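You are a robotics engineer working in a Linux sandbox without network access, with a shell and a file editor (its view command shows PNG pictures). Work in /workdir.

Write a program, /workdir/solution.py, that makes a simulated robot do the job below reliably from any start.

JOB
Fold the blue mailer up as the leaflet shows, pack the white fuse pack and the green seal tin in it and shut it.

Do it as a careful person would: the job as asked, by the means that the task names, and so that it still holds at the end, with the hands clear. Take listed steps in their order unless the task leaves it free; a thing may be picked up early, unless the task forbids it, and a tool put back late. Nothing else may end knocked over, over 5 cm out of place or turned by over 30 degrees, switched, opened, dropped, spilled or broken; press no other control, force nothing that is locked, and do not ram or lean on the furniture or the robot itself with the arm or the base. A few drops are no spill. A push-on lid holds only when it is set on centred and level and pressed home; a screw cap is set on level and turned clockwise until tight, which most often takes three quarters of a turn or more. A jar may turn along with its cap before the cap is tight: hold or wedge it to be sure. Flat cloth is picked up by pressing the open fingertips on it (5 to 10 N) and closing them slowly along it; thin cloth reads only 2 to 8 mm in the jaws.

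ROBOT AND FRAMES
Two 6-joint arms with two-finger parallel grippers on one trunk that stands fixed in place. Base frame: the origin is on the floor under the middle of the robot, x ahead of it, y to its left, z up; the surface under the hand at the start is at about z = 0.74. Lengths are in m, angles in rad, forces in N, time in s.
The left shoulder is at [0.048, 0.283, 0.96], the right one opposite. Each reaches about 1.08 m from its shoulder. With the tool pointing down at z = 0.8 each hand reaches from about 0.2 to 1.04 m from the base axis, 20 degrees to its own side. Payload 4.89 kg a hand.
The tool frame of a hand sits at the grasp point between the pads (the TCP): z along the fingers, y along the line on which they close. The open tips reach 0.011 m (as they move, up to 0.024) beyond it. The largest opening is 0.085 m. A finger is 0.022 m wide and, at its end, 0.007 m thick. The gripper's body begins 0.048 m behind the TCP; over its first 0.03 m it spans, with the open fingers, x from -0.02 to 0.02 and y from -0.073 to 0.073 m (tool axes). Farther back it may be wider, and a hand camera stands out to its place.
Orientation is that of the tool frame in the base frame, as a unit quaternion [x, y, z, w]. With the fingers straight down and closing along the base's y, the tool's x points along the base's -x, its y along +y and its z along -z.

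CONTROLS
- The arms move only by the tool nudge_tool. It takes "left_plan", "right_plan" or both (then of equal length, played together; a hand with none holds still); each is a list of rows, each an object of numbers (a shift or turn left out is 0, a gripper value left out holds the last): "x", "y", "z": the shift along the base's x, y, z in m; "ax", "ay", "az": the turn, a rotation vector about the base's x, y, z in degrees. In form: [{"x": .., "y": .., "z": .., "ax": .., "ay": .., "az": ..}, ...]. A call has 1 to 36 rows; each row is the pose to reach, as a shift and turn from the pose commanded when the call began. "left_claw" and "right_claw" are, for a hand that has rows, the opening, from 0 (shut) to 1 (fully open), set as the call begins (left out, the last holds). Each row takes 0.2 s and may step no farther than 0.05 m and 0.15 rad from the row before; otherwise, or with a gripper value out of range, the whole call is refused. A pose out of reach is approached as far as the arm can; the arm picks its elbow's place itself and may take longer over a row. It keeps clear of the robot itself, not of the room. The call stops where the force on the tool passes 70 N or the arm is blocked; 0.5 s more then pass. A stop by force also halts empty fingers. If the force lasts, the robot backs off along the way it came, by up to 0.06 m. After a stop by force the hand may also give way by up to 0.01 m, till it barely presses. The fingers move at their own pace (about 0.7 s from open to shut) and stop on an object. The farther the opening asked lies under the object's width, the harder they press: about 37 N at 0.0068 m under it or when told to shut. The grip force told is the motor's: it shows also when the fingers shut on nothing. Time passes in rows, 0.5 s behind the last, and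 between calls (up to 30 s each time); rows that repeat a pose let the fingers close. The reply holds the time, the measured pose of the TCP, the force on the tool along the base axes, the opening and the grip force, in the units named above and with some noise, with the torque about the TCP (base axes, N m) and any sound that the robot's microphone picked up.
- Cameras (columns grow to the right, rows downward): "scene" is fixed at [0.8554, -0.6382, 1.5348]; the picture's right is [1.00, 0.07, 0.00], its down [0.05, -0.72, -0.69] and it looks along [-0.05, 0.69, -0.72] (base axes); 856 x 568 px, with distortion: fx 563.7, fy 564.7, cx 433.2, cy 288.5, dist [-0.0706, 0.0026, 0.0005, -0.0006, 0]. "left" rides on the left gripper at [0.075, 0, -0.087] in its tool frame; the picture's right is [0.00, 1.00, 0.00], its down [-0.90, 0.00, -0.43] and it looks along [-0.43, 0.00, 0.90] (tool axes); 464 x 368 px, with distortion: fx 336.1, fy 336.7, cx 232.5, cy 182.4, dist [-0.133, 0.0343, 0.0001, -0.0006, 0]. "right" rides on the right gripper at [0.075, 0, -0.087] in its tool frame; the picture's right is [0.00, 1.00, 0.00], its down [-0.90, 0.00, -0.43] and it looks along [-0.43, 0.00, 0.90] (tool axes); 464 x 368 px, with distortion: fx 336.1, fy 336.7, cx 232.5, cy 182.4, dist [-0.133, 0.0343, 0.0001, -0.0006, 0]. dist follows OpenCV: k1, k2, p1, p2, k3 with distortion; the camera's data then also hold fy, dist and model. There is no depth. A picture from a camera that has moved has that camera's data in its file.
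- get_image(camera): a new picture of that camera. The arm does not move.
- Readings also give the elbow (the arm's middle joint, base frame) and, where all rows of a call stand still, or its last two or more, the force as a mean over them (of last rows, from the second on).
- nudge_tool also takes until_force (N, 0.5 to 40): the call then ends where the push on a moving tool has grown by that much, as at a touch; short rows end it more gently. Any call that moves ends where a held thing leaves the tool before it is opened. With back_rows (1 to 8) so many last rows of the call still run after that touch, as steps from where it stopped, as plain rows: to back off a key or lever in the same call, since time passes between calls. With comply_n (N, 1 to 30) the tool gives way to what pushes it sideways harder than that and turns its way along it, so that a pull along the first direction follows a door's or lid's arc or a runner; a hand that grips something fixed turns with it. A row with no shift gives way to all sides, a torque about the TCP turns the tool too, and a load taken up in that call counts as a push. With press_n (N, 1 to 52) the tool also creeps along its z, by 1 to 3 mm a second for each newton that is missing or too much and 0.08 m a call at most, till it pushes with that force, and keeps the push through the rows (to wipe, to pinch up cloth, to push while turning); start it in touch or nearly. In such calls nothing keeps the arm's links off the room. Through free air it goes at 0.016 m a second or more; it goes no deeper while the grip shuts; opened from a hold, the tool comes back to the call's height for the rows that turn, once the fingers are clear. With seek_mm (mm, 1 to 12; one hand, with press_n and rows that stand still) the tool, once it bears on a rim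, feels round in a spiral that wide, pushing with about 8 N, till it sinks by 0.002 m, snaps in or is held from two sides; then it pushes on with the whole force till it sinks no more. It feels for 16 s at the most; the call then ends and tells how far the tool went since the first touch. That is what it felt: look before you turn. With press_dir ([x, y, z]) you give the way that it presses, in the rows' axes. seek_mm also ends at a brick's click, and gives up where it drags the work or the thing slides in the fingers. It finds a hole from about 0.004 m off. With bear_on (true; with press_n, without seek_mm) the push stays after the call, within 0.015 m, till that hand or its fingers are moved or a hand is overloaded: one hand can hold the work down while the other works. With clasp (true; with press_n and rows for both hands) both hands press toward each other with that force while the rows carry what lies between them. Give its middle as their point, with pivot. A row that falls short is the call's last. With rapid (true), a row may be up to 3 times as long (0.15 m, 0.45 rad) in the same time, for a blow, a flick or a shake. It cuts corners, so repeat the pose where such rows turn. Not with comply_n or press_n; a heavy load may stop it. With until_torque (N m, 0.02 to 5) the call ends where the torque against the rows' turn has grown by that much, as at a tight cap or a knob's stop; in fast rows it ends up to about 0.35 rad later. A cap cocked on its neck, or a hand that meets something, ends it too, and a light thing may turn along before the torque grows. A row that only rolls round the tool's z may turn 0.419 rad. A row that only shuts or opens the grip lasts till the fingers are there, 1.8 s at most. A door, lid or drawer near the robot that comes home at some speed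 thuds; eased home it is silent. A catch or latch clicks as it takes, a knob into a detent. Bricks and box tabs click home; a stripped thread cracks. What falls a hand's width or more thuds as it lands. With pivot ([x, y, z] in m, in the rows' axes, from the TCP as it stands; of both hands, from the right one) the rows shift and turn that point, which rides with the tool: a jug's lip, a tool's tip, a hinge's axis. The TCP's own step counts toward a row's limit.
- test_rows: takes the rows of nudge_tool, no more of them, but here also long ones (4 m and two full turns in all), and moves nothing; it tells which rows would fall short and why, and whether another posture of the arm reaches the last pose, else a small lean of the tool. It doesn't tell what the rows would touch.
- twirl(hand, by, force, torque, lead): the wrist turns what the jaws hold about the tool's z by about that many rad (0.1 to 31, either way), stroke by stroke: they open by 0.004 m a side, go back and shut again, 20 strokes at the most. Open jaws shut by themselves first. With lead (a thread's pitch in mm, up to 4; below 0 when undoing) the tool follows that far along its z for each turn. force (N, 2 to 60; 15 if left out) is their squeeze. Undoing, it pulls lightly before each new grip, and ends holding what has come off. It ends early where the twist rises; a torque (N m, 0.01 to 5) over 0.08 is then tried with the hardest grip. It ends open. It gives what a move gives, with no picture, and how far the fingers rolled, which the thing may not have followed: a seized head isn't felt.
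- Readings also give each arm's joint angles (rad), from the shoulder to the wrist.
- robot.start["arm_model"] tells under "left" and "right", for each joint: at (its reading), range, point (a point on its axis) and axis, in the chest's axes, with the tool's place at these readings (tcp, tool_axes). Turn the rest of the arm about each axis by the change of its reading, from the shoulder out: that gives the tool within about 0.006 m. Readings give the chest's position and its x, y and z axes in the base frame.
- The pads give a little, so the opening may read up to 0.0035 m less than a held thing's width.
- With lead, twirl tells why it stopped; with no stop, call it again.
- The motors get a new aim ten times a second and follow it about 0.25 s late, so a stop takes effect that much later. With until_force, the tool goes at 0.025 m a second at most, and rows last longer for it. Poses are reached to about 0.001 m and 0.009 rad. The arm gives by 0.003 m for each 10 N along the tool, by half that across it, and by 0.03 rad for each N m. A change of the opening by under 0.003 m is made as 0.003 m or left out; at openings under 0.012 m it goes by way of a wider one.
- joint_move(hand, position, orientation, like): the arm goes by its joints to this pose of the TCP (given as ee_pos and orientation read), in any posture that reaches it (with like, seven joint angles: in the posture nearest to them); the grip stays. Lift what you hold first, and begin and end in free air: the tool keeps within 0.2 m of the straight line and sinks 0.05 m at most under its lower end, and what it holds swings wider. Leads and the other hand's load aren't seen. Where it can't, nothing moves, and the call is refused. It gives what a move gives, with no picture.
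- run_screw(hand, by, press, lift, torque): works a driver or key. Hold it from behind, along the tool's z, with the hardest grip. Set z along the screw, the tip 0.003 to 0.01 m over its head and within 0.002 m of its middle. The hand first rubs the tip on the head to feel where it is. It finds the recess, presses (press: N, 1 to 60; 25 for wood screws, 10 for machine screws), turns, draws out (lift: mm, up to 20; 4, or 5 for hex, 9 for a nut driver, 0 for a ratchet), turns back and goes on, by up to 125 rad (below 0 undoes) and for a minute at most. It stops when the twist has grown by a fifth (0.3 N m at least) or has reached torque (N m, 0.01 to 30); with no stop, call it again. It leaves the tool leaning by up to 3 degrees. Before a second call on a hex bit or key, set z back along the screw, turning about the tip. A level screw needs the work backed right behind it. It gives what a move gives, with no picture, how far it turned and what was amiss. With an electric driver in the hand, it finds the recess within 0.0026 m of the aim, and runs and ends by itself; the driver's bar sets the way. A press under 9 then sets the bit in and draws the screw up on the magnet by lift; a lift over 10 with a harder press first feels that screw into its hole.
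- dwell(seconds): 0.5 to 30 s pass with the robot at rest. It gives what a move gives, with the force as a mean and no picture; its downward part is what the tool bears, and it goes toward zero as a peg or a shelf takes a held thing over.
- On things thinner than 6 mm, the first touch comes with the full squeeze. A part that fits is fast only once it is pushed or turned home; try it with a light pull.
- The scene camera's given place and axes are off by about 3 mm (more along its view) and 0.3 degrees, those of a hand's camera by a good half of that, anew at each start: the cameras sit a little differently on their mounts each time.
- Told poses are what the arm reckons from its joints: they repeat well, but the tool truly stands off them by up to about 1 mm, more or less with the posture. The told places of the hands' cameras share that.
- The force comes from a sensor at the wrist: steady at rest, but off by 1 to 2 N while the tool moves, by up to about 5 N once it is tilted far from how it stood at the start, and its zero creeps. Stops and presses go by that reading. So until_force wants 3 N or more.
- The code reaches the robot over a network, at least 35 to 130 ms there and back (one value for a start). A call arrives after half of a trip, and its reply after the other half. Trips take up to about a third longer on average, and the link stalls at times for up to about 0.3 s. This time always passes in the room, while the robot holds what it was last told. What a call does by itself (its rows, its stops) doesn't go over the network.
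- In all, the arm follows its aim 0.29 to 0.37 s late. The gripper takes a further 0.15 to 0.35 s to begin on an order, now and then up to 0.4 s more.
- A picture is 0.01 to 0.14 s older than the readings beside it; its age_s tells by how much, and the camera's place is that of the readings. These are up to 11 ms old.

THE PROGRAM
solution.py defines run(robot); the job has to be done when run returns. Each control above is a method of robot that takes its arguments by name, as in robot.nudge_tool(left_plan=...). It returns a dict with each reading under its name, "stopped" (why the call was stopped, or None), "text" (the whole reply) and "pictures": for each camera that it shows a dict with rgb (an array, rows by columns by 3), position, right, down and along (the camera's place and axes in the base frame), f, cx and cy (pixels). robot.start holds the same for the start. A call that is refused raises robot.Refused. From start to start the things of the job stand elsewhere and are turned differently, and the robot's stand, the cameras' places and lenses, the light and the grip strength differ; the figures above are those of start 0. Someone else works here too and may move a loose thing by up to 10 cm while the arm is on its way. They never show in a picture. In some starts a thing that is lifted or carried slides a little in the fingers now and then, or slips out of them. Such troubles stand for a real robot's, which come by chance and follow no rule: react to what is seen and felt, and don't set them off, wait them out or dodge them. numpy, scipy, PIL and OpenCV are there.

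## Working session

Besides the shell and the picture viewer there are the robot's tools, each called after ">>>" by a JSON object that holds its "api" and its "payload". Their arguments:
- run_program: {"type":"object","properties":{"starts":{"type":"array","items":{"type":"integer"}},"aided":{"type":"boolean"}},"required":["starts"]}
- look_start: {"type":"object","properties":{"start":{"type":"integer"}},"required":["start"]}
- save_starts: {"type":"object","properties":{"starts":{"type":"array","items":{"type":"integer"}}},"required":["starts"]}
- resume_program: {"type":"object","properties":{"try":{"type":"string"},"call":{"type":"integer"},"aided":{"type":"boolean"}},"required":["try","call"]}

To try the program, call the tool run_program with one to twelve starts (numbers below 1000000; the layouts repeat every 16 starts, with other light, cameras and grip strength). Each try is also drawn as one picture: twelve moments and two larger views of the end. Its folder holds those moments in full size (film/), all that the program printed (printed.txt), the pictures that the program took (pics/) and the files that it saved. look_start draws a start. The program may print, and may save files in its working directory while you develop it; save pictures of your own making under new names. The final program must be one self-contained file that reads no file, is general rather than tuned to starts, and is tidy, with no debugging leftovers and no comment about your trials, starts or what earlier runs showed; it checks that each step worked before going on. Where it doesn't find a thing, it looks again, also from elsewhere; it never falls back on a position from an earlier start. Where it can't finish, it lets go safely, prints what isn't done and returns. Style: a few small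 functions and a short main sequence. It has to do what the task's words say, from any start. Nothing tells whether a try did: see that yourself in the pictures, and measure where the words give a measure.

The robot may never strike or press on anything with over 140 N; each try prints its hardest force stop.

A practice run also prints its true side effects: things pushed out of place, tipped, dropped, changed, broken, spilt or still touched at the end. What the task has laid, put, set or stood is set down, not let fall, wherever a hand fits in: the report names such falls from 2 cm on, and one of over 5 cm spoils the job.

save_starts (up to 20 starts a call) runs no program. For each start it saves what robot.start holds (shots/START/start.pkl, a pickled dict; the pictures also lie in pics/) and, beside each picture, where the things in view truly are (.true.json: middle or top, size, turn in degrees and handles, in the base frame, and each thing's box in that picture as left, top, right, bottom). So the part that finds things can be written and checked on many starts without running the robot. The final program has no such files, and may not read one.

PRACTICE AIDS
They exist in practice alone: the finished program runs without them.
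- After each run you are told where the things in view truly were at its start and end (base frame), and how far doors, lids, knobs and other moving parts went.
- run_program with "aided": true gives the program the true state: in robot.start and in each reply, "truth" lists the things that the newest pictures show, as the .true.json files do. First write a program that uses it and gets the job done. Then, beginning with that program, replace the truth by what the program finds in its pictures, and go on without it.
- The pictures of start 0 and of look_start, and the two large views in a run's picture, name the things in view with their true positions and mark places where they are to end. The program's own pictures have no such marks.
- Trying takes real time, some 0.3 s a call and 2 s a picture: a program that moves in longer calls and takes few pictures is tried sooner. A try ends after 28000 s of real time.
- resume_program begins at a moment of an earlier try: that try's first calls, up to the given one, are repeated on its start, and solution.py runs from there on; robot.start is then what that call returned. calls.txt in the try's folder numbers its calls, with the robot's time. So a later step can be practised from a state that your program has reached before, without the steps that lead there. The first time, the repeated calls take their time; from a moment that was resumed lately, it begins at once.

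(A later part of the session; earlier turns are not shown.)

```bash
cd /workdir && sed -n 820,1210p solution.py
```

```text
    raise Stuck("the mailer did not come to lie along the table's edge")


# ---------------------------------------------------------------- folding the box

def on_wall(end, angle, x, up, out):
    """A point `up` the front (end=-1) or back (end=1) wall and `out` from it."""
    return vec(x, end * (59 + up * cos(angle) + out * sin(angle)), 1.5 + up * sin(angle) - out * cos(angle))


@contextmanager
def base_held(arms, hand, x=35, y=5, swing=45):
    """That hand's fingers hold the base down meanwhile."""
    x, rot = SIDE[hand] * x, from_front(13, SIDE[hand] * swing)
    way_in = [pressing(x, -8, rot, 110), pressing(x, -8, rot, 30)]
    arms.go(hand, *way_in, width=0)
    arms.press({hand: pressing(x, y, rot)}, 22)
    yield
    arms.go(OTHER[hand], rest_pose(OTHER[hand]))
    arms.shift(hand, z=14, speed=30)
    arms.go(hand, *way_in[::-1])


@contextmanager
def edge_held(arms, hand, pose, depth):
    """That hand grips the card's upper edge, so deep, meanwhile."""
    above = at([SIDE[hand] * 120, -20, 290], DOWN)
    arms.go(hand, above, backed(pose, depth + 20), width=40)
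    if arms.go(hand, backed(pose, depth - 15), speed=25, until_force=8):
        raise Trouble("a finger came down on the card's edge")
    arms.go(hand, pose, speed=80)
    arms.grip(hand, 0)
    yield
    arms.grip(hand, 30)
    arms.go(hand, backed(arms.pose(hand), depth + 20), speed=100)
    arms.go(hand, above)


def fold_back_wall(scene):
    """The left finger tips the blank over the table's edge so that the right one gets under the lid and leads it up."""
    def seesaw(tilt):
        return pressing(30, EDGE_Y - 63 * cos(tilt), from_front(58), 3 - 68 * sin(tilt))

    def scoop(angle, away=0):
        x, up, out, lean, back = (np.interp(angle, (40, 70, 90, 120, 140, 157), values) for values in (
            (118, 116, 105, 80, 75, 72), (130, 130, 122, 92, 62, 48), (12, 12, 11, 9, 7, 6),
            (68, 64, 55, 42, 32, 25), (0, 25, 35, 30, 22, 18)))
        rot = tool([-sin(lean), -cos(lean) * sin(back), -cos(lean) * cos(back)], [0, -sin(angle), cos(angle)])
        return at(on_wall(1, angle, x + away, up, out), rot)

    place_mailer(scene, 6 if scene.mailer["back wall"] < 45 else 10)
    arms, start, low = scene.arms, max(20, int(scene.mailer["back wall"]) - 25), scoop(0)[1]
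    hold = pressing(30, 2, from_front(65))
    if start == 20:
        arms.move({"left": [moved(seesaw(0), z=60), moved(seesaw(0), z=6)],
                   "right": [at([200, 190, 90], low), at([175, 190, 17], low)]})
        arms.go("left", *map(seesaw, (0, 4, 8, 12)), speed=20)
        arms.go("right", at([118, 190, 17], low), at([118, 190, 22], low), speed=50)
        arms.go("left", seesaw(6), seesaw(-10), moved(hold, z=30), speed=50)
    else:
        arms.move({"left": [moved(hold, y=-50, z=80), moved(hold, z=30)],
                   "right": [moved(scoop(start, 110), z=40), scoop(start, 80)]})
    arms.press({"left": hold}, 30)
    arms.go("right", *map(scoop, range(start, 101, 10)), speed=70)
    arms.go("right", *map(scoop, range(105, 136, 5)), speed=50)
    arms.go("right", *map(scoop, range(140, 159, 6)), speed=25)
    arms.wait(12)
    arms.go("right", *map(scoop, range(150, 69, -10)), scoop(70, 80), speed=100)
    arms.shift("left", z=15, speed=30)
    arms.move({"left": [moved(hold, y=-50, z=90)], "right": [moved(scoop(70, 110), z=40)]})


def fold_front_wall(scene):
    """A finger comes up under the overhanging front wall and leads it round."""
    arms, flat, steep = scene.arms, from_front(55, 15), from_front(40, 15)

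    def push(angle):
        return at(on_wall(-1, angle, 38, 50, 5), flat)

    place_mailer(scene, 10)
    with base_held(arms, "left", 28, 28, swing=0):
        arms.go("right", at([38, -139, 50], steep), at([38, -139, -24], steep), at([38, -108, -26], flat), speed=100)
        arms.go("right", *map(push, range(0, 141, 10)), speed=40)
        arms.go("right", *map(push, (146, 152, 157)), speed=20)
        arms.wait(12)
        arms.go("right", *map(push, range(150, 59, -10)), at([38, -110, 100], steep), speed=80)


def sweep_flap(arms, hand, push, last, away):
    """Bring a finger behind an ear or a wing and lead it round; `push` gives the finger's pose for an angle."""
    g, start = SIDE[hand], push(-45)
    arms.go(hand, moved(start, g * 65, *away), moved(start, x=g * 45, z=10), start, speed=150)
    arms.go(hand, *map(push, range(-30, 91, 15)), speed=50)
    arms.go(hand, *map(push, [*range(100, last - 5, 10), last]), speed=40)
    arms.wait(5)
    arms.go(hand, *map(push, range(150, 59, -30)), speed=100)


def round_flap(angle):
    """Where the finger is from a flap's crease: out to the side and behind the panel that carries the flap."""
    return 44 * cos(angle) + 5 * sin(angle), 12 * cos(angle) - 44 * sin(angle)


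def fold_ears(scene, hand):
    arms, g = scene.arms, SIDE[hand]

    def push(angle):
        out, behind = round_flap(angle)
        rot = from_side(hand, 52, g * end * np.interp(angle, (0, 150), (10, -25)))
        return at(on_wall(end, 86, g * (95 + out), 18, behind), rot)

    place_mailer(scene, 12)
    with base_held(arms, OTHER[hand]):
        arms.go(hand, at([g * 200, 0, 80], from_side(hand, 52)))
        for end in (1, -1):
            sweep_flap(arms, hand, push, 160, (-end * 30, 45))
            arms.go(hand, at([g * 190, 0, 60], from_side(hand, 52)), speed=100)


def square_up(scene):
    """Folding leaves the right wing bent in and both walls leaning out, in the way of the side walls: set them straight."""
    def on_wing(wall, wing):
        pose = at([87 + 30 * cos(wing), 59 - 30 * sin(wing), 135], from_front(0, 90 - wing), 3)
        return about(pose, vec(0, 59, 1.5), wall - 90)

    arms = scene.arms
    with base_held(arms, "left"):
        with edge_held(arms, "right", on_wing(scene.mailer["back wall"], 3), 25):
            arms.go("right", on_wing(91, -8), speed=40, spin=15)
        arms.go("right", at([60, -110, 90], DOWN), at([60, -110, 40], DOWN))
        arms.go("right", at([60, -71, 42], DOWN), speed=40)
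        arms.go("right", at([60, -105, 42], DOWN), at([60, -105, 100], DOWN))


def fold_side_wall(scene, hand, clicks):
    """Raise the outer wall, roll the inner wall over the ears and press until its tabs have clicked into their slots."""
    arms, g = scene.arms, SIDE[hand]

    def lift(angle):
        y, up = np.interp(angle, (15, 50), (-52, -10)), np.interp(angle, (30, 70), (112, 90))
        rot = from_side(hand, 62, -g * np.interp(angle, (10, 50), (35, 0)))
        return at([g * (98.3 + up * cos(angle) + 12 * sin(angle)), y, 1.5 + up * sin(angle) - 12 * cos(angle)], rot)

    def roll(angle):
        """Pose and opening with which the inner finger leads the inner wall round and the outer one stays outside."""
        lean, along = np.interp(angle, (0, 90, 160), (62, 30, 0)), np.interp(angle, (90, 135, 158), (52, 48, 56))
        x = np.interp(angle, (0, 90, 180), (98.3, 95, 91.4)) - along * sin(angle) + 1.5 * cos(angle)
        z = np.interp(angle, (0, 90, 180), (70, 68, 64.5)) + along * cos(angle) + 1.5 * sin(angle)
        width = 66 if angle <= 90 else (100 - x) / cos(lean)
        return at(vec(g * x, -10, z) - width / 2 * vec(-g * cos(lean), 0, sin(lean)), from_side(hand, lean), width), width

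    def pinch(width):
        return at([g * (100 - width / 2), -10, 12], DOWN, width)

    place_mailer(scene, 10)
    with base_held(arms, OTHER[hand]):
        arms.go(hand, at([g * 250, -95, 40], lift(0)[1]), at([g * 240, -75, -8], lift(0)[1]), lift(-5), speed=120)
        arms.go(hand, *map(lift, range(0, 81, 10)), speed=60)
        arms.go(hand, moved(roll(0)[0], x=g * 25, z=-8), speed=60)
        arms.go(hand, roll(0)[0], width=66, speed=40)
        arms.go(hand, *(roll(angle)[0] for angle in range(15, 91, 15)), speed=50, spin=25)
        for pose, width in map(roll, (115, 135, 147, 158)):
            arms.go(hand, pose, width=width, speed=40, spin=25)
        for width in (22, 14):
            arms.go(hand, pinch(width), width=width, speed=10)
        for _ in range(6):
            arms.go(hand, pinch(10), width=0, speed=10)
            arms.shift(hand, z=-4, speed=10)
            gap = arms.width(hand)
            arms.grip(hand, max(25, gap + 6))
            if gap < 12:
                break
        arms.shift(hand, z=75)
        arms.grip(hand, 0)
        for y, z in ((-10, 58.5), (-30, 57), (0, 56)):
            arms.go(hand, at([g * 92, y, 72], DOWN), speed=60)
            arms.go(hand, at([g * 92, y, z], DOWN), speed=15)
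            arms.shift(hand, z=30)
            if arms.clicks >= clicks:
                break


def push_in(scene):
    """Push the box back from the table's edge with two fingers on its front wall."""
    arms, rot = scene.arms, from_front(20)
    for _ in range(3):
        missing = max(scene.edge + 92, 705) - scene.mailer["x"]
        if missing < 25:
            return
        with arms.trying():
            arms.go("right", at([0, -100, 90], rot, 70), at([0, -85, 18], rot, 70), width=70)
            arms.go("right", at([0, missing - 71, 18], rot, 70), speed=40)
            arms.go("right", at([0, missing - 91, 18], rot, 70), at([0, missing - 111, 90], rot, 70))
        scene.locate(near=scene.from_mailer(0, missing))
    raise Stuck("the box still overhangs the table")


# ---------------------------------------------------------------- shutting the lid

LID_HINGE = vec(0, 60.5, 64.5)
LID_LENGTH = 114.7


def with_lid(pose, angle=-2):
    """A pose given from the upright lid's hinge, when the lid leans forward by `angle`."""
    return about(moved(pose, *LID_HINGE), LID_HINGE, angle)


def astride(hand, x, up, lean):
    """The jaws round the upright lid from above, their tips `up` from its hinge."""
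    return at([x, 0, up], tool([-SIDE[hand] * sin(lean), 0, -cos(lean)], [SIDE[hand], 0, 0]), 3)


@contextmanager
def box_held(arms):
    """The left fingertips bear on the outer edge of the left side wall meanwhile."""
    pose = at([-101.5, 0, 65.5], tool([sin(20), 0, -cos(20)], [-1, 0, 0]), 60)
    arms.go("left", backed(pose, 90), backed(pose, 25), width=60)
    arms.press({"left": pose}, 24)
    yield
    arms.shift("left", x=-3, z=14, speed=20)
    arms.shift("left", x=-30, z=80)


def fold_wing(scene, hand):
    """The other hand keeps the lid upright while a finger leads the wing round."""
    arms, g, holder = scene.arms, SIDE[hand], OTHER[hand]

    def push(angle):
        out, behind = round_flap(angle)
        return with_lid(at([g * (87 + out), behind, 60], from_side(hand, 52, g * np.interp(angle, (0, 150), (10, -25)))))

    arms.go(hand, at([g * 230, 20, 170], from_side(hand, 52)))
    with edge_held(arms, holder, with_lid(astride(holder, g * 25, LID_LENGTH - 8, 10)), 63):
        sweep_flap(arms, hand, push, 151, (-30, 25))
        arms.go(hand, at([g * 190, 0, 160], from_side(hand, 52)), speed=100)


def fold_tuck(scene):
    """Bend the tuck flap, though not so far that it loses the spring that keeps the lid shut, and crease the lid."""
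    def bent(tuck, lid):
        return with_lid(about(astride("right", 25, LID_LENGTH + 24, 15), vec(0, 0, LID_LENGTH), tuck), lid)

    arms = scene.arms
    with box_held(arms), edge_held(arms, "right", bent(scene.mailer["tuck flap"], scene.mailer["lid"]), 35):
        arms.go("right", *(bent(a, -2 - a / 16) for a in range(10, 101, 10)), spin=25)
        arms.wait(3)
        arms.go("right", bent(75, -5), *(bent(50 - 0.3 * a, a) for a in range(2, 53, 10)), spin=25, speed=60)
        arms.go("right", bent(42, 42), bent(48, 33), bent(52, 27), spin=25, speed=60)


def straddle(lid, tuck, back, front):
    """Pose and opening with one fingertip on the lid and one on the tuck flap, so far from their crease."""
    on_lid, on_tuck = vec(0, 1.5, LID_LENGTH - back), vec(0, 0, LID_LENGTH) + turn(tuck, (1, 0, 0)).apply([0, 1.5, front])
    tips = [with_lid((point, DOWN), lid)[0] for point in (on_lid, on_tuck)]
    span = tips[0] - tips[1]
    width = np.linalg.norm(span)
    return at(np.mean(tips, 0), tool([0, span[2], -span[1]], [1, 0, 0]), width), width


def shut_lid(scene):
    """One finger brings the lid down while the other bends the tuck flap in behind the front wall."""
    arms, lid = scene.arms, scene.mailer["lid"]

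    def down(angle, lean=0):
        tip = with_lid((vec(0, 1.5, LID_LENGTH - 17), DOWN), angle)[0]
        return at(tip - width / 2 * vec(0, cos(lean), sin(lean)), tool([0, sin(lean), -cos(lean)], [1, 0, 0]), width)

    with box_held(arms):
        first = np.clip(lid + 4, 28, 54)
        pose, width = straddle(first, 62, 12, 46)
        behind = 12 + 1.8 * (first - lid)
        arms.go("right", at([120, -20, 290], DOWN), moved(pose, y=behind, z=55), moved(pose, y=behind, z=30), width=width)
        if arms.go("right", moved(pose, y=behind), speed=25, until_force=10):
            raise Trouble("a finger came down on the lid")
        for angle, *rest in ((28, 62, 12, 46), (38, 70, 15, 44), (48, 82, 21, 42), (52, 98, 28, 39), (54, 116, 32, 36)):
            pose, width = straddle(max(angle, first), *rest)
            arms.go("right", pose, width=width, speed=30, spin=20)
        arms.go("right", *(straddle(angle, 116, 32, 36)[0] for angle in (58, 62, 66, 69)), speed=25)
        arms.go("right", down(71, 20), down(74), *map(down, (80, 86, 90, 93)), speed=25)
        arms.wait(10)
        arms.shift("right", z=12, speed=20)
        arms.shift("right", x=30, z=100)


def lid_is_flush(scene):
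    """Whether the box's outline, seen from low at the side, is as high as the walls at both front and back."""
    scene.arms.go("right", at([200, 0, 160], from_front(50, 90)))
    view = scene.view("right")
    scene.arms.rest()
    plumb_lines = np.array([[(*scene.from_mailer(-100, y), z) for z in range(100)] for y in (-45, 45)])
    front, back = (view.sample(view.tones[..., 0], plumb_lines) > 0.5).cumsum(1).argmax(1)
    return abs(back - 65) < 7 and abs(front - back) < 5


# ---------------------------------------------------------------- the job

UPRIGHT = {"front wall": 84, "back wall": 84}


def fold(scene, motion, least, also=(), clicks=0):
    """Repeat the motion until the panels stand at their `least` angles or more and so many tabs have clicked.

    `also` names further panels that the motion bends.
    """
    for _ in range(3):
        with scene.arms.trying():
            motion(scene)
        scene.locate(dict.fromkeys(least, 88) | dict(also))
        short = [name for name, angle in least.items() if scene.mailer[name] < angle]
        if not short and scene.arms.clicks >= clicks:
            return
    raise Stuck(f"the {' and the '.join(short) or 'tabs'} did not stay in place")


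def lay_out(scene):
    scene.first_look()
    park(scene, PACK)
    park(scene, TIN)
    scene.locate()


def raise_walls(scene):
    fold(scene, fold_back_wall, {"back wall": 80})
    fold(scene, fold_front_wall, {"front wall": 80}, {"back wall": 87, "left front ear": -15, "right front ear": -15})


def turn_ears_in(scene):
    for side in ("right", "left"):
        fold(scene, partial(fold_ears, hand=side), {side + " front ear": 78, side + " back ear": 78}, {"front wall": 83, "back wall": 82})
    fold(scene, square_up, UPRIGHT)


def lock_side_wall(scene, side, clicks):
    if any(scene.mailer[name] < angle for name, angle in UPRIGHT.items()):
        fold(scene, square_up, UPRIGHT)
    fold_side_wall(scene, side, clicks)


def lock_side_walls(scene):
    for side in HANDS:
        clicks = scene.arms.clicks + 2
        least = {side + " outer wall": 80, side + " wall top": 45, side + " inner wall": 55}
        fold(scene, partial(lock_side_wall, side=side, clicks=clicks), least, dict.fromkeys(UPRIGHT, 88), clicks)
    push_in(scene)


def pack_things(scene):
    stow(scene, PACK)
    slide_pack(scene)
    stow(scene, TIN)


def fold_flaps(scene):
    for side in ("right", "left"):
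        fold(scene, partial(fold_wing, hand=side), {side + " lid wing": 75}, {"lid": -2})
    fold(scene, fold_tuck, {"tuck flap": 30}, {"lid": 24, "tuck flap": 53})


def shut(scene):
    for _ in range(2):
        fold(scene, shut_lid, {"lid": 80}, {"tuck flap": 88})
        if lid_is_flush(scene):
            return
    raise Stuck("the lid does not lie flush")


STEPS = (("clear the table round the blank", lay_out), ("raise the front and back walls", raise_walls),
         ("turn the ears in", turn_ears_in), ("lock the side walls", lock_side_walls),
         ("pack the fuse pack and the seal tin", pack_things), ("fold the wings and the tuck flap", fold_flaps),
         ("shut the lid", shut))


def run(robot):
    scene = Scene(Arms(robot))
    for done, (_, step) in enumerate(STEPS):
        try:
            step(scene)
        except (Trouble, Stuck) as reason:
            scene.arms.let_go()
            print(f"Stopped: {reason}. Not done:", "; ".join(what for what, _ in STEPS[done:]))
            return
    print("The mailer is folded, packed and shut.")
```

>>> {"api": "run_program", "payload": {"starts": [64,65,66,67,68,69,70,71], "aided": false}}

```text
start 64: the program ran to its end; ended at 814 s after 405 calls; force stops 0; side effects: none; picture: runs/061_start64/film.png
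truly, at the start (base frame, m): blue mailer middle [0.848, 0.099, 0.741], turned 125.0 degrees; white fuse pack middle [0.86, 0.373, 0.749], turned 157.0 degrees; blue mailer inside top [0.844, 0.097, 0.743], turned 125.0 degrees; green seal tin middle [0.828, -0.282, 0.749], turned -148.0 degrees; blue mailer right inner wall middle [0.735, 0.263, 0.741], turned to 0.0 degrees (shut 90.0, open 0.0); blue mailer right wall top middle [0.754, 0.235, 0.741], turned to 0.0 degrees (shut 90.0, open 0.0); blue mailer right outer wall middle [0.774, 0.206, 0.741], turned to -0.0 degrees (shut 90.0, open 0.0); blue mailer right front ear middle [0.853, 0.249, 0.741], turned to -0.0 degrees (shut 90.0, open 0.0); blue mailer right back ear middle [0.706, 0.148, 0.741], turned to 0.0 degrees (shut 90.0, open 0.0); blue mailer tuck flap middle [0.63, -0.051, 0.741], turned to -0.0 degrees (shut 90.0, open 0.0); blue mailer left lid wing middle [0.762, -0.094, 0.741], turned to 0.0 degrees (shut 90.0, open 0.0); blue mailer right lid wing middle [0.637, 0.088, 0.741], turned to 0.0 degrees (shut 90.0, open 0.0); blue mailer lid middle [0.7, -0.003, 0.741], turned to -0.0 degrees (shut 90.0, open 0.0); blue mailer left back ear middle [0.843, -0.052, 0.741], turned to 0.0 degrees (shut 90.0, open 0.0); blue mailer front wall middle [0.922, 0.15, 0.741], turned to 0.0 degrees (shut 90.0, open 0.0); blue mailer back wall middle [0.773, 0.047, 0.741], turned to -0.0 degrees (shut 90.0, open 0.0)
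truly, at the end (base frame, m): blue mailer right wall top middle [0.738, -0.094, 0.805], turned to 88.1 degrees (shut 90.0, open 0.0); blue mailer left wall top middle [0.733, 0.097, 0.805], turned to 87.5 degrees (shut 90.0, open 0.0); blue mailer right lid wing middle [0.738, -0.086, 0.779], turned to 89.0 degrees (shut 90.0, open 0.0); blue mailer left lid wing middle [0.734, 0.089, 0.779], turned to 89.0 degrees (shut 90.0, open 0.0); blue mailer right outer wall middle [0.738, -0.097, 0.773], turned to 89.6 degrees (shut 90.0, open 0.0); blue mailer left outer wall middle [0.733, 0.1, 0.773], turned to 89.6 degrees (shut 90.0, open 0.0); blue mailer right inner wall middle [0.738, -0.09, 0.774], turned to 91.3 degrees (shut 90.0, open 0.0); blue mailer left inner wall middle [0.733, 0.093, 0.774], turned to 91.8 degrees (shut 90.0, open 0.0); blue mailer lid middle [0.736, 0.001, 0.803], turned to 90.8 degrees (shut 90.0, open 0.0); blue mailer front wall middle [0.676, 0.0, 0.773], turned to 89.3 degrees (shut 90.0, open 0.0); blue mailer tuck flap middle [0.679, 0.0, 0.773], turned to 88.8 degrees (shut 90.0, open 0.0); blue mailer back wall middle [0.794, 0.003, 0.773], turned to 91.1 degrees (shut 90.0, open 0.0)
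truly, parts that move: blue mailer right inner wall turns from 90 (shut) to 0 (open) degrees: 0 at the start, 0 to 108.2 on the way, 91.3 at the end; blue mailer right wall top turns from 90 (shut) to 0 (open) degrees: 0 at the start, 0 to 99.3 on the way, 88.1 at the end; blue mailer right outer wall turns from 90 (shut) to 0 (open) degrees: -0 at the start, -0 to 90.4 on the way, 89.6 at the end; blue mailer right front ear turns from 90 (shut) to 0 (open) degrees: -0 at the start, -44 to 156.2 on the way, 89.5 at the end; blue mailer right back ear turns from 90 (shut) to 0 (open) degrees: 0 at the start, -29.6 to 160.4 on the way, 89.5 at the end; blue mailer tuck flap turns from 90 (shut) to 0 (open) degrees: -0 at the start, -0 to 115.7 on the way, 88.8 at the end; blue mailer left lid wing turns from 90 (shut) to 0 (open) degrees: 0 at the start, 0 to 150.3 on the way, 89 at the end; blue mailer right lid wing turns from 90 (shut) to 0 (open) degrees: 0 at the start, -7.9 to 150.7 on the way, 89 at the end
Backing off: the seal tin is not in the jaws
The mailer is folded, packed and shut.

start 65: the program ran to its end; ended at 838 s after 412 calls; force stops 0; side effects: none; picture: runs/061_start65/film.png
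truly, at the start (base frame, m): blue mailer middle [0.876, -0.017, 0.741], turned 71.0 degrees; white fuse pack middle [0.774, 0.336, 0.749], turned 82.0 degrees; blue mailer inside top [0.872, -0.016, 0.743], turned 71.0 degrees; green seal tin middle [0.655, -0.207, 0.749], turned 48.0 degrees; blue mailer right lid wing middle [0.74, 0.145, 0.741], turned to 0.0 degrees (shut 90.0, open 0.0); blue mailer tuck flap middle [0.625, 0.067, 0.741], turned to -0.0 degrees (shut 90.0, open 0.0); blue mailer lid middle [0.706, 0.04, 0.741], turned to -0.0 degrees (shut 90.0, open 0.0); blue mailer right back ear middle [0.83, 0.126, 0.741], turned to 0.0 degrees (shut 90.0, open 0.0); blue mailer left lid wing middle [0.67, -0.065, 0.741], turned to 0.0 degrees (shut 90.0, open 0.0); blue mailer back wall middle [0.79, 0.011, 0.741], turned to -0.0 degrees (shut 90.0, open 0.0); blue mailer left back ear middle [0.753, -0.104, 0.741], turned to 0.0 degrees (shut 90.0, open 0.0); blue mailer left inner wall middle [0.812, -0.206, 0.741], turned to 0.0 degrees (shut 90.0, open 0.0); blue mailer right inner wall middle [0.939, 0.171, 0.741], turned to 0.0 degrees (shut 90.0, open 0.0); blue mailer right wall top middle [0.928, 0.139, 0.741], turned to 0.0 degrees (shut 90.0, open 0.0); blue mailer right outer wall middle [0.917, 0.106, 0.741], turned to -0.0 degrees (shut 90.0, open 0.0); blue mailer left wall top middle [0.823, -0.174, 0.741], turned to 0.0 degrees (shut 90.0, open 0.0)
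truly, at the end (base frame, m): blue mailer left wall top middle [0.718, 0.092, 0.805], turned to 87.2 degrees (shut 90.0, open 0.0); blue mailer right wall top middle [0.709, -0.099, 0.805], turned to 84.1 degrees (shut 90.0, open 0.0); blue mailer left lid wing middle [0.719, 0.084, 0.779], turned to 89.1 degrees (shut 90.0, open 0.0); blue mailer left outer wall middle [0.719, 0.095, 0.773], turned to 89.6 degrees (shut 90.0, open 0.0); blue mailer right lid wing middle [0.71, -0.091, 0.779], turned to 89.1 degrees (shut 90.0, open 0.0); blue mailer left inner wall middle [0.718, 0.088, 0.774], turned to 92.1 degrees (shut 90.0, open 0.0); blue mailer right outer wall middle [0.709, -0.102, 0.773], turned to 89.6 degrees (shut 90.0, open 0.0); blue mailer right inner wall middle [0.709, -0.095, 0.774], turned to 95.2 degrees (shut 90.0, open 0.0); blue mailer lid middle [0.714, -0.004, 0.802], turned to 91.2 degrees (shut 90.0, open 0.0); blue mailer front wall middle [0.654, 0.0, 0.773], turned to 89.3 degrees (shut 90.0, open 0.0); blue mailer tuck flap middle [0.657, -0.001, 0.772], turned to 88.3 degrees (shut 90.0, open 0.0); blue mailer back wall middle [0.772, -0.007, 0.773], turned to 91.0 degrees (shut 90.0, open 0.0)
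truly, parts that move: blue mailer right lid wing turns from 90 (shut) to 0 (open) degrees: 0 at the start, -7.5 to 149.3 on the way, 89.1 at the end; blue mailer tuck flap turns from 90 (shut) to 0 (open) degrees: -0 at the start, -0 to 117.6 on the way, 88.3 at the end; blue mailer lid turns from 90 (shut) to 0 (open) degrees: -0 at the start, -10.9 to 91.3 on the way, 91.2 at the end; blue mailer right back ear turns from 90 (shut) to 0 (open) degrees: 0 at the start, -37.1 to 158.4 on the way, 89.5 at the end; blue mailer left lid wing turns from 90 (shut) to 0 (open) degrees: 0 at the start, 0 to 151.2 on the way, 89.1 at the end; blue mailer back wall turns from 90 (shut) to 0 (open) degrees: -0 at the start, -0.6 to 149.1 on the way, 91 at the end; blue mailer left back ear turns from 90 (shut) to 0 (open) degrees: 0 at the start, -37.1 to 157 on the way, 89.5 at the end; blue mailer left inner wall turns from 90 (shut) to 0 (open) degrees: 0 at the start, 0 to 109 on the way, 92.1 at the end
The mailer is folded, packed and shut.

start 66: the program ran to its end; ended at 790 s after 377 calls; force stops 0; side effects: none; picture: runs/061_start66/film.png
truly, at the start (base frame, m): blue mailer middle [0.76, 0.046, 0.741], turned -66.0 degrees; white fuse pack middle [0.774, 0.35, 0.749], turned 48.0 degrees; blue mailer inside top [0.764, 0.048, 0.743], turned -66.0 degrees; green seal tin middle [0.8, -0.289, 0.749], turned 148.0 degrees; blue mailer right front ear middle [0.728, -0.101, 0.741], turned to -0.0 degrees (shut 90.0, open 0.0); blue mailer front wall middle [0.678, 0.01, 0.741], turned to 0.0 degrees (shut 90.0, open 0.0); blue mailer right outer wall middle [0.813, -0.072, 0.741], turned to -0.0 degrees (shut 90.0, open 0.0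); blue mailer right wall top middle [0.827, -0.104, 0.741], turned to 0.0 degrees (shut 90.0, open 0.0); blue mailer right inner wall middle [0.841, -0.135, 0.741], turned to 0.0 degrees (shut 90.0, open 0.0); blue mailer left inner wall middle [0.679, 0.228, 0.741], turned to 0.0 degrees (shut 90.0, open 0.0); blue mailer left front ear middle [0.629, 0.121, 0.741], turned to -0.0 degrees (shut 90.0, open 0.0); blue mailer left wall top middle [0.693, 0.197, 0.741], turned to 0.0 degrees (shut 90.0, open 0.0); blue mailer left outer wall middle [0.707, 0.165, 0.741], turned to -0.0 degrees (shut 90.0, open 0.0); blue mailer right back ear middle [0.891, -0.028, 0.741], turned to 0.0 degrees (shut 90.0, open 0.0); blue mailer back wall middle [0.843, 0.084, 0.741], turned to -0.0 degrees (shut 90.0, open 0.0); blue mailer left back ear middle [0.792, 0.194, 0.741], turned to 0.0 degrees (shut 90.0, open 0.0)
truly, at the end (base frame, m): blue mailer left wall top middle [0.731, 0.095, 0.805], turned to 88.3 degrees (shut 90.0, open 0.0); blue mailer right wall top middle [0.731, -0.095, 0.805], turned to 88.7 degrees (shut 90.0, open 0.0); blue mailer left lid wing middle [0.732, 0.087, 0.779], turned to 89.1 degrees (shut 90.0, open 0.0); blue mailer left outer wall middle [0.731, 0.098, 0.773], turned to 89.6 degrees (shut 90.0, open 0.0); blue mailer right lid wing middle [0.731, -0.088, 0.779], turned to 89.1 degrees (shut 90.0, open 0.0); blue mailer right outer wall middle [0.731, -0.099, 0.773], turned to 89.6 degrees (shut 90.0, open 0.0); blue mailer left inner wall middle [0.731, 0.091, 0.774], turned to 91.0 degrees (shut 90.0, open 0.0); blue mailer right inner wall middle [0.731, -0.092, 0.774], turned to 90.6 degrees (shut 90.0, open 0.0); blue mailer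 lid middle [0.731, 0.0, 0.802], turned to 91.1 degrees (shut 90.0, open 0.0); blue mailer front wall middle [0.672, 0.0, 0.773], turned to 89.2 degrees (shut 90.0, open 0.0); blue mailer tuck flap middle [0.675, 0.0, 0.772], turned to 88.5 degrees (shut 90.0, open 0.0); blue mailer back wall middle [0.789, 0.0, 0.773], turned to 91.2 degrees (shut 90.0, open 0.0)
truly, parts that move: blue mailer right front ear turns from 90 (shut) to 0 (open) degrees: -0 at the start, -32.7 to 157.3 on the way, 89.5 at the end; blue mailer front wall turns from 90 (shut) to 0 (open) degrees: 0 at the start, -0.7 to 148.1 on the way, 89.2 at the end; blue mailer right outer wall turns from 90 (shut) to 0 (open) degrees: -0 at the start, -0 to 90.4 on the way, 89.6 at the end; blue mailer right wall top turns from 90 (shut) to 0 (open) degrees: 0 at the start, -0.6 to 99.6 on the way, 88.7 at the end; blue mailer right inner wall turns from 90 (shut) to 0 (open) degrees: 0 at the start, 0 to 109.2 on the way, 90.6 at the end; blue mailer left inner wall turns from 90 (shut) to 0 (open) degrees: 0 at the start, 0 to 107.5 on the way, 91 at the end; blue mailer left front ear turns from 90 (shut) to 0 (open) degrees: -0 at the start, -32.7 to 156.9 on the way, 89.5 at the end; blue mailer left wall top turns from 90 (shut) to 0 (open) degrees: 0 at the start, 0 to 99.7 on the way, 88.3 at the end
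The mailer is folded, packed and shut.

start 67: the program ran to its end; ended at 744 s after 360 calls; force stops 0; side effects: none; picture: runs/061_start67/film.png
truly, at the start (base frame, m): blue mailer middle [0.762, -0.128, 0.741], turned -49.0 degrees; white fuse pack middle [0.778, 0.302, 0.749], turned 98.0 degrees; blue mailer inside top [0.765, -0.125, 0.743], turned -49.0 degrees; green seal tin middle [0.804, -0.399, 0.749], turned -124.0 degrees; blue mailer left inner wall middle [0.631, 0.022, 0.741], turned to 0.0 degrees (shut 90.0, open 0.0); blue mailer right front ear middle [0.775, -0.277, 0.741], turned to -0.0 degrees (shut 90.0, open 0.0); blue mailer left wall top middle [0.653, -0.004, 0.741], turned to 0.0 degrees (shut 90.0, open 0.0); blue mailer front wall middle [0.694, -0.187, 0.741], turned to 0.0 degrees (shut 90.0, open 0.0); blue mailer left outer wall middle [0.676, -0.03, 0.741], turned to -0.0 degrees (shut 90.0, open 0.0); blue mailer left back ear middle [0.749, 0.022, 0.741], turned to 0.0 degrees (shut 90.0, open 0.0); blue mailer right wall top middle [0.871, -0.251, 0.741], turned to 0.0 degrees (shut 90.0, open 0.0); blue mailer right inner wall middle [0.893, -0.277, 0.741], turned to 0.0 degrees (shut 90.0, open 0.0); blue mailer right outer wall middle [0.848, -0.225, 0.741], turned to -0.0 degrees (shut 90.0, open 0.0); blue mailer left front ear middle [0.615, -0.095, 0.741], turned to -0.0 degrees (shut 90.0, open 0.0); blue mailer left lid wing middle [0.825, 0.074, 0.741], turned to 0.0 degrees (shut 90.0, open 0.0)
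truly, at the end (base frame, m): blue mailer right wall top middle [0.714, -0.097, 0.805], turned to 85.1 degrees (shut 90.0, open 0.0); blue mailer left wall top middle [0.709, 0.094, 0.805], turned to 87.5 degrees (shut 90.0, open 0.0); blue mailer right lid wing middle [0.715, -0.089, 0.779], turned to 89.1 degrees (shut 90.0, open 0.0); blue mailer left lid wing middle [0.71, 0.086, 0.779], turned to 89.1 degrees (shut 90.0, open 0.0); blue mailer right outer wall middle [0.714, -0.1, 0.773], turned to 89.6 degrees (shut 90.0, open 0.0); blue mailer left outer wall middle [0.709, 0.097, 0.773], turned to 89.6 degrees (shut 90.0, open 0.0); blue mailer right inner wall middle [0.714, -0.093, 0.774], turned to 94.2 degrees (shut 90.0, open 0.0); blue mailer left inner wall middle [0.709, 0.09, 0.774], turned to 91.8 degrees (shut 90.0, open 0.0); blue mailer lid middle [0.712, -0.001, 0.802], turned to 91.2 degrees (shut 90.0, open 0.0); blue mailer front wall middle [0.652, -0.003, 0.773], turned to 89.3 degrees (shut 90.0, open 0.0); blue mailer tuck flap middle [0.655, -0.003, 0.772], turned to 88.4 degrees (shut 90.0, open 0.0); blue mailer back wall middle [0.77, 0.0, 0.773], turned to 91.1 degrees (shut 90.0, open 0.0)
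truly, parts that move: blue mailer left inner wall turns from 90 (shut) to 0 (open) degrees: 0 at the start, 0 to 110.2 on the way, 91.8 at the end; blue mailer right front ear turns from 90 (shut) to 0 (open) degrees: -0 at the start, -32.4 to 157.8 on the way, 89.5 at the end; blue mailer left wall top turns from 90 (shut) to 0 (open) degrees: 0 at the start, 0 to 99.5 on the way, 87.5 at the end; blue mailer front wall turns from 90 (shut) to 0 (open) degrees: 0 at the start, -1 to 148 on the way, 89.3 at the end; blue mailer left outer wall turns from 90 (shut) to 0 (open) degrees: -0 at the start, -0 to 90.4 on the way, 89.6 at the end; blue mailer left back ear turns from 90 (shut) to 0 (open) degrees: 0 at the start, -34.9 to 156.8 on the way, 89.5 at the end; blue mailer right wall top turns from 90 (shut) to 0 (open) degrees: 0 at the start, 0 to 99.4 on the way, 85.1 at the end; blue mailer right inner wall turns from 90 (shut) to 0 (open) degrees: 0 at the start, 0 to 110.5 on the way, 94.2 at the end
The mailer is folded, packed and shut.

start 68: the program ran to its end; ended at 747 s after 367 calls; force stops 0; side effects: none; picture: runs/061_start68/film.png
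truly, at the start (base frame, m): blue mailer middle [0.727, 0.085, 0.741], turned -105.0 degrees; white fuse pack middle [0.962, 0.362, 0.749], turned -3.0 degrees; blue mailer inside top [0.73, 0.084, 0.743], turned -105.0 degrees; green seal tin middle [0.719, -0.257, 0.749], turned 127.0 degrees; blue mailer left front ear middle [0.671, 0.225, 0.741], turned to -0.0 degrees (shut 90.0, open 0.0); blue mailer left inner wall middle [0.776, 0.278, 0.741], turned to 0.0 degrees (shut 90.0, open 0.0); blue mailer right inner wall middle [0.677, -0.108, 0.741], turned to 0.0 degrees (shut 90.0, open 0.0); blue mailer left wall top middle [0.768, 0.244, 0.741], turned to 0.0 degrees (shut 90.0, open 0.0); blue mailer left outer wall middle [0.759, 0.211, 0.741], turned to -0.0 degrees (shut 90.0, open 0.0); blue mailer right wall top middle [0.685, -0.075, 0.741], turned to 0.0 degrees (shut 90.0, open 0.0); blue mailer right outer wall middle [0.694, -0.041, 0.741], turned to -0.0 degrees (shut 90.0, open 0.0); blue mailer front wall middle [0.639, 0.107, 0.741], turned to 0.0 degrees (shut 90.0, open 0.0); blue mailer right front ear middle [0.61, -0.01, 0.741], turned to -0.0 degrees (shut 90.0, open 0.0); blue mailer right back ear middle [0.783, -0.055, 0.741], turned to 0.0 degrees (shut 90.0, open 0.0); blue mailer left back ear middle [0.843, 0.18, 0.741], turned to 0.0 degrees (shut 90.0, open 0.0)
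truly, at the end (base frame, m): blue mailer right wall top middle [0.718, -0.094, 0.805], turned to 88.4 degrees (shut 90.0, open 0.0); blue mailer left wall top middle [0.712, 0.096, 0.805], turned to 84.1 degrees (shut 90.0, open 0.0); blue mailer right lid wing middle [0.718, -0.086, 0.779], turned to 89.1 degrees (shut 90.0, open 0.0); blue mailer right outer wall middle [0.718, -0.098, 0.773], turned to 89.6 degrees (shut 90.0, open 0.0); blue mailer left lid wing middle [0.713, 0.088, 0.779], turned to 89.1 degrees (shut 90.0, open 0.0); blue mailer left outer wall middle [0.712, 0.099, 0.773], turned to 89.6 degrees (shut 90.0, open 0.0); blue mailer right inner wall middle [0.717, -0.09, 0.774], turned to 90.9 degrees (shut 90.0, open 0.0); blue mailer left inner wall middle [0.713, 0.092, 0.774], turned to 95.2 degrees (shut 90.0, open 0.0); blue mailer lid middle [0.715, 0.001, 0.802], turned to 91.2 degrees (shut 90.0, open 0.0); blue mailer front wall middle [0.656, -0.001, 0.773], turned to 89.3 degrees (shut 90.0, open 0.0); blue mailer tuck flap middle [0.659, -0.001, 0.772], turned to 88.3 degrees (shut 90.0, open 0.0); blue mailer back wall middle [0.773, 0.002, 0.773], turned to 91.0 degrees (shut 90.0, open 0.0)
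truly, parts that move: blue mailer left front ear turns from 90 (shut) to 0 (open) degrees: -0 at the start, -40.8 to 154.1 on the way, 89.5 at the end; blue mailer left inner wall turns from 90 (shut) to 0 (open) degrees: 0 at the start, 0 to 108.2 on the way, 95.2 at the end; blue mailer right inner wall turns from 90 (shut) to 0 (open) degrees: 0 at the start, 0 to 108.7 on the way, 90.9 at the end; blue mailer left wall top turns from 90 (shut) to 0 (open) degrees: 0 at the start, 0 to 99.3 on the way, 84.1 at the end; blue mailer left outer wall turns from 90 (shut) to 0 (open) degrees: -0 at the start, -0 to 90.2 on the way, 89.6 at the end; blue mailer right wall top turns from 90 (shut) to 0 (open) degrees: 0 at the start, 0 to 99.4 on the way, 88.4 at the end; blue mailer right outer wall turns from 90 (shut) to 0 (open) degrees: -0 at the start, -0 to 90.4 on the way, 89.6 at the end; blue mailer front wall turns from 90 (shut) to 0 (open) degrees: 0 at the start, -0.5 to 150 on the way, 89.3 at the end
The mailer is folded, packed and shut.

start 69: the program ran to its end; ended at 787 s after 378 calls; force stops 0; side effects: none; picture: runs/061_start69/film.png
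truly, at the start (base frame, m): blue mailer middle [0.772, -0.091, 0.741], turned -108.0 degrees; white fuse pack middle [0.659, 0.23, 0.749], turned -142.0 degrees; blue mailer inside top [0.776, -0.092, 0.743], turned -108.0 degrees; green seal tin middle [0.697, -0.495, 0.749], turned 142.0 degrees; blue mailer left front ear middle [0.725, 0.052, 0.741], turned to -0.0 degrees (shut 90.0, open 0.0); blue mailer right inner wall middle [0.711, -0.28, 0.741], turned to 0.0 degrees (shut 90.0, open 0.0); blue mailer left inner wall middle [0.833, 0.099, 0.741], turned to 0.0 degrees (shut 90.0, open 0.0); blue mailer left wall top middle [0.823, 0.066, 0.741], turned to 0.0 degrees (shut 90.0, open 0.0); blue mailer right wall top middle [0.722, -0.248, 0.741], turned to 0.0 degrees (shut 90.0, open 0.0); blue mailer left outer wall middle [0.812, 0.033, 0.741], turned to -0.0 degrees (shut 90.0, open 0.0); blue mailer right outer wall middle [0.732, -0.215, 0.741], turned to -0.0 degrees (shut 90.0, open 0.0); blue mailer right front ear middle [0.65, -0.179, 0.741], turned to -0.0 degrees (shut 90.0, open 0.0); blue mailer front wall middle [0.686, -0.063, 0.741], turned to 0.0 degrees (shut 90.0, open 0.0); blue mailer right back ear middle [0.82, -0.234, 0.741], turned to 0.0 degrees (shut 90.0, open 0.0); blue mailer left back ear middle [0.894, -0.003, 0.741], turned to 0.0 degrees (shut 90.0, open 0.0); blue mailer right lid wing middle [0.91, -0.251, 0.741], turned to 0.0 degrees (shut 90.0, open 0.0)
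truly, at the end (base frame, m): blue mailer right wall top middle [0.714, -0.095, 0.805], turned to 86.5 degrees (shut 90.0, open 0.0); blue mailer left wall top middle [0.712, 0.096, 0.805], turned to 88.7 degrees (shut 90.0, open 0.0); blue mailer right lid wing middle [0.715, -0.087, 0.779], turned to 89.0 degrees (shut 90.0, open 0.0); blue mailer left lid wing middle [0.713, 0.088, 0.779], turned to 89.0 degrees (shut 90.0, open 0.0); blue mailer right outer wall middle [0.714, -0.098, 0.773], turned to 89.6 degrees (shut 90.0, open 0.0); blue mailer left outer wall middle [0.712, 0.099, 0.773], turned to 89.6 degrees (shut 90.0, open 0.0); blue mailer right inner wall middle [0.714, -0.091, 0.774], turned to 92.8 degrees (shut 90.0, open 0.0); blue mailer left inner wall middle [0.712, 0.092, 0.774], turned to 90.6 degrees (shut 90.0, open 0.0); blue mailer lid middle [0.714, 0.0, 0.802], turned to 91.0 degrees (shut 90.0, open 0.0); blue mailer front wall middle [0.654, 0.0, 0.773], turned to 89.3 degrees (shut 90.0, open 0.0); blue mailer tuck flap middle [0.657, 0.0, 0.772], turned to 88.6 degrees (shut 90.0, open 0.0); blue mailer back wall middle [0.772, 0.001, 0.773], turned to 91.0 degrees (shut 90.0, open 0.0)
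truly, parts that move: blue mailer left front ear turns from 90 (shut) to 0 (open) degrees: -0 at the start, -42.9 to 157.4 on the way, 89.5 at the end; blue mailer right inner wall turns from 90 (shut) to 0 (open) degrees: 0 at the start, 0 to 99.3 on the way, 92.8 at the end; blue mailer left inner wall turns from 90 (shut) to 0 (open) degrees: 0 at the start, 0 to 110.3 on the way, 90.6 at the end; blue mailer left wall top turns from 90 (shut) to 0 (open) degrees: 0 at the start, 0 to 99.5 on the way, 88.7 at the end; blue mailer right wall top turns from 90 (shut) to 0 (open) degrees: 0 at the start, 0 to 99.4 on the way, 86.5 at the end; blue mailer left outer wall turns from 90 (shut) to 0 (open) degrees: -0 at the start, -0 to 90.4 on the way, 89.6 at the end; blue mailer right outer wall turns from 90 (shut) to 0 (open) degrees: -0 at the start, -0 to 90.4 on the way, 89.6 at the end; blue mailer right front ear turns from 90 (shut) to 0 (open) degrees: -0 at the start, -42.9 to 156.6 on the way, 89.5 at the end
Stopped: the lid does not lie flush. Not done: shut the lid

start 70: the program ran to its end; ended at 859 s after 435 calls; force stops 0; side effects: none; picture: runs/061_start70/film.png
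truly, at the start (base frame, m): blue mailer middle [0.814, -0.127, 0.741], turned 140.0 degrees; white fuse pack middle [0.825, 0.283, 0.749], turned 8.0 degrees; blue mailer inside top [0.811, -0.13, 0.743], turned 140.0 degrees; green seal tin middle [0.652, -0.491, 0.749], turned 42.0 degrees; blue mailer tuck flap middle [0.643, -0.329, 0.741], turned to -0.0 degrees (shut 90.0, open 0.0); blue mailer lid middle [0.698, -0.264, 0.741], turned to -0.0 degrees (shut 90.0, open 0.0); blue mailer right inner wall middle [0.661, 0.002, 0.741], turned to 0.0 degrees (shut 90.0, open 0.0); blue mailer right lid wing middle [0.613, -0.193, 0.741], turned to 0.0 degrees (shut 90.0, open 0.0); blue mailer right wall top middle [0.688, -0.02, 0.741], turned to 0.0 degrees (shut 90.0, open 0.0); blue mailer left lid wing middle [0.782, -0.336, 0.741], turned to 0.0 degrees (shut 90.0, open 0.0); blue mailer right front ear middle [0.778, 0.02, 0.741], turned to -0.0 degrees (shut 90.0, open 0.0); blue mailer right outer wall middle [0.714, -0.043, 0.741], turned to -0.0 degrees (shut 90.0, open 0.0); blue mailer back wall middle [0.755, -0.196, 0.741], turned to -0.0 degrees (shut 90.0, open 0.0); blue mailer right back ear middle [0.663, -0.117, 0.741], turned to 0.0 degrees (shut 90.0, open 0.0); blue mailer left back ear middle [0.849, -0.273, 0.741], turned to 0.0 degrees (shut 90.0, open 0.0)
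truly, at the end (base frame, m): blue mailer left wall top middle [0.715, 0.091, 0.805], turned to 87.7 degrees (shut 90.0, open 0.0); blue mailer right wall top middle [0.71, -0.1, 0.805], turned to 87.8 degrees (shut 90.0, open 0.0); blue mailer left lid wing middle [0.715, 0.083, 0.779], turned to 89.1 degrees (shut 90.0, open 0.0); blue mailer right lid wing middle [0.711, -0.092, 0.779], turned to 89.1 degrees (shut 90.0, open 0.0); blue mailer left outer wall middle [0.715, 0.094, 0.773], turned to 89.6 degrees (shut 90.0, open 0.0); blue mailer right outer wall middle [0.71, -0.103, 0.773], turned to 89.6 degrees (shut 90.0, open 0.0); blue mailer left inner wall middle [0.715, 0.087, 0.774], turned to 91.6 degrees (shut 90.0, open 0.0); blue mailer right inner wall middle [0.71, -0.096, 0.774], turned to 91.5 degrees (shut 90.0, open 0.0); blue mailer lid middle [0.713, -0.004, 0.802], turned to 91.2 degrees (shut 90.0, open 0.0); blue mailer front wall middle [0.653, -0.003, 0.773], turned to 89.4 degrees (shut 90.0, open 0.0); blue mailer tuck flap middle [0.656, -0.003, 0.772], turned to 88.4 degrees (shut 90.0, open 0.0); blue mailer back wall middle [0.771, -0.006, 0.773], turned to 91.0 degrees (shut 90.0, open 0.0)
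truly, parts that move: blue mailer tuck flap turns from 90 (shut) to 0 (open) degrees: -0 at the start, -0 to 117.6 on the way, 88.4 at the end; blue mailer lid turns from 90 (shut) to 0 (open) degrees: -0 at the start, -8.8 to 91.2 on the way, 91.2 at the end; blue mailer right inner wall turns from 90 (shut) to 0 (open) degrees: 0 at the start, 0 to 109 on the way, 91.5 at the end; blue mailer right lid wing turns from 90 (shut) to 0 (open) degrees: 0 at the start, -7.8 to 149.5 on the way, 89.1 at the end; blue mailer right wall top turns from 90 (shut) to 0 (open) degrees: 0 at the start, -0.5 to 99.4 on the way, 87.8 at the end; blue mailer left lid wing turns from 90 (shut) to 0 (open) degrees: 0 at the start, 0 to 150.6 on the way, 89.1 at the end; blue mailer right front ear turns from 90 (shut) to 0 (open) degrees: -0 at the start, -44.2 to 156.8 on the way, 89.5 at the end; blue mailer right outer wall turns from 90 (shut) to 0 (open) degrees: -0 at the start, -0 to 90.4 on the way, 89.6 at the end
Stopped: the lid does not lie flush. Not done: shut the lid

start 71: the program ran to its end; ended at 752 s after 367 calls; force stops 0; side effects: none; picture: runs/061_start71/film.png
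truly, at the start (base frame, m): blue mailer middle [0.742, 0.028, 0.741], turned -112.0 degrees; white fuse pack middle [0.817, 0.351, 0.749], turned -121.0 degrees; blue mailer inside top [0.745, 0.026, 0.743], turned -112.0 degrees; green seal tin middle [0.814, -0.238, 0.749], turned 40.0 degrees; blue mailer left front ear middle [0.705, 0.174, 0.741], turned to -0.0 degrees (shut 90.0, open 0.0); blue mailer front wall middle [0.658, 0.062, 0.741], turned to 0.0 degrees (shut 90.0, open 0.0); blue mailer left wall top middle [0.804, 0.18, 0.741], turned to 0.0 degrees (shut 90.0, open 0.0); blue mailer left inner wall middle [0.817, 0.212, 0.741], turned to 0.0 degrees (shut 90.0, open 0.0); blue mailer left outer wall middle [0.791, 0.148, 0.741], turned to -0.0 degrees (shut 90.0, open 0.0); blue mailer right inner wall middle [0.666, -0.156, 0.741], turned to 0.0 degrees (shut 90.0, open 0.0); blue mailer right wall top middle [0.679, -0.125, 0.741], turned to 0.0 degrees (shut 90.0, open 0.0); blue mailer right outer wall middle [0.692, -0.093, 0.741], turned to -0.0 degrees (shut 90.0, open 0.0); blue mailer right front ear middle [0.613, -0.05, 0.741], turned to -0.0 degrees (shut 90.0, open 0.0); blue mailer left back ear middle [0.87, 0.106, 0.741], turned to 0.0 degrees (shut 90.0, open 0.0); blue mailer right back ear middle [0.778, -0.118, 0.741], turned to 0.0 degrees (shut 90.0, open 0.0); blue mailer back wall middle [0.825, -0.007, 0.741], turned to -0.0 degrees (shut 90.0, open 0.0)
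truly, at the end (base frame, m): blue mailer left wall top middle [0.707, 0.098, 0.804], turned to 91.0 degrees (shut 90.0, open 0.0); blue mailer right wall top middle [0.719, -0.092, 0.805], turned to 87.0 degrees (shut 90.0, open 0.0); blue mailer left lid wing middle [0.708, 0.09, 0.779], turned to 89.0 degrees (shut 90.0, open 0.0); blue mailer left outer wall middle [0.707, 0.101, 0.773], turned to 89.6 degrees (shut 90.0, open 0.0); blue mailer right lid wing middle [0.719, -0.084, 0.779], turned to 89.1 degrees (shut 90.0, open 0.0); blue mailer right outer wall middle [0.719, -0.095, 0.773], turned to 89.6 degrees (shut 90.0, open 0.0); blue mailer left inner wall middle [0.707, 0.094, 0.773], turned to 88.3 degrees (shut 90.0, open 0.0); blue mailer right inner wall middle [0.719, -0.088, 0.774], turned to 92.3 degrees (shut 90.0, open 0.0); blue mailer lid middle [0.713, 0.003, 0.802], turned to 91.2 degrees (shut 90.0, open 0.0); blue mailer front wall middle [0.654, -0.001, 0.773], turned to 89.3 degrees (shut 90.0, open 0.0); blue mailer tuck flap middle [0.657, -0.001, 0.772], turned to 88.4 degrees (shut 90.0, open 0.0); blue mailer back wall middle [0.771, 0.007, 0.773], turned to 91.1 degrees (shut 90.0, open 0.0)
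truly, parts that move: blue mailer left front ear turns from 90 (shut) to 0 (open) degrees: -0 at the start, -34.7 to 158.2 on the way, 89.5 at the end; blue mailer front wall turns from 90 (shut) to 0 (open) degrees: 0 at the start, -1.2 to 148.5 on the way, 89.3 at the end; blue mailer left wall top turns from 90 (shut) to 0 (open) degrees: 0 at the start, 0 to 99.7 on the way, 91 at the end; blue mailer left inner wall turns from 90 (shut) to 0 (open) degrees: 0 at the start, 0 to 107.8 on the way, 88.3 at the end; blue mailer left outer wall turns from 90 (shut) to 0 (open) degrees: -0 at the start, -0 to 90.4 on the way, 89.6 at the end; blue mailer right inner wall turns from 90 (shut) to 0 (open) degrees: 0 at the start, 0 to 109.5 on the way, 92.3 at the end; blue mailer right wall top turns from 90 (shut) to 0 (open) degrees: 0 at the start, 0 to 99.6 on the way, 87 at the end; blue mailer right outer wall turns from 90 (shut) to 0 (open) degrees: -0 at the start, -0 to 90.4 on the way, 89.6 at the end
The mailer is folded, packed and shut.
```

```bash
cd /workdir && for s in 64 65 66 67 68 69 70 71; do echo "== $s"; ls runs/061_start$s/pics | grep png | tail -5 | tr '\n' ' '; echo; done; tail -45 runs/061_start69/calls.txt | cut -c1-160
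```

```text
== 64
425_left.png 426_right.png 452_left.png 453_right.png 455_right.png 
== 65
433_left.png 434_right.png 459_left.png 460_right.png 462_right.png 
== 66
397_left.png 398_right.png 421_left.png 422_right.png 424_right.png 
== 67
377_left.png 379_right.png 403_left.png 404_right.png 406_right.png 
== 68
385_left.png 386_right.png 410_left.png 411_right.png 413_right.png 
== 69
393_right.png 395_right.png 420_left.png 421_right.png 423_right.png 
== 70
452_right.png 454_right.png 478_left.png 479_right.png 481_right.png 
== 71
385_left.png 386_right.png 411_left.png 412_right.png 414_right.png 
334 696.2 s nudge_tool
335 697.4 s nudge_tool
336 699.2 s nudge_tool
337 701.5 s nudge_tool
338 705.6 s nudge_tool
339 716.2 s dwell
340 717.7 s nudge_tool
341 719.0 s nudge_tool
342 720.5 s nudge_tool
343 721.4 s nudge_tool
344 722.7 s nudge_tool
345 724.6 s nudge_tool
346 724.7 s get_image
347 724.9 s get_image
348 728.9 s nudge_tool
349 729.0 s get_image
350 730.7 s nudge_tool
351 732.8 s nudge_tool
352 733.7 s nudge_tool
353 735.2 s nudge_tool
354 736.4 s nudge_tool
355 737.3 s nudge_tool
356 742.2 s nudge_tool
357 744.3 s nudge_tool
358 747.0 s nudge_tool
359 747.9 s nudge_tool
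360 749.7 s nudge_tool
361 750.8 s nudge_tool
362 752.3 s nudge_tool
363 754.7 s nudge_tool
364 758.8 s nudge_tool
365 769.4 s dwell
366 770.9 s nudge_tool
367 772.2 s nudge_tool
368 773.5 s nudge_tool
369 774.4 s nudge_tool
370 775.7 s nudge_tool
371 777.7 s nudge_tool
372 777.8 s get_image
373 778.0 s get_image
374 782.8 s nudge_tool
375 782.9 s get_image
376 785.5 s nudge_tool
377 786.4 s nudge_tool
378 787.3 s nudge_tool
```

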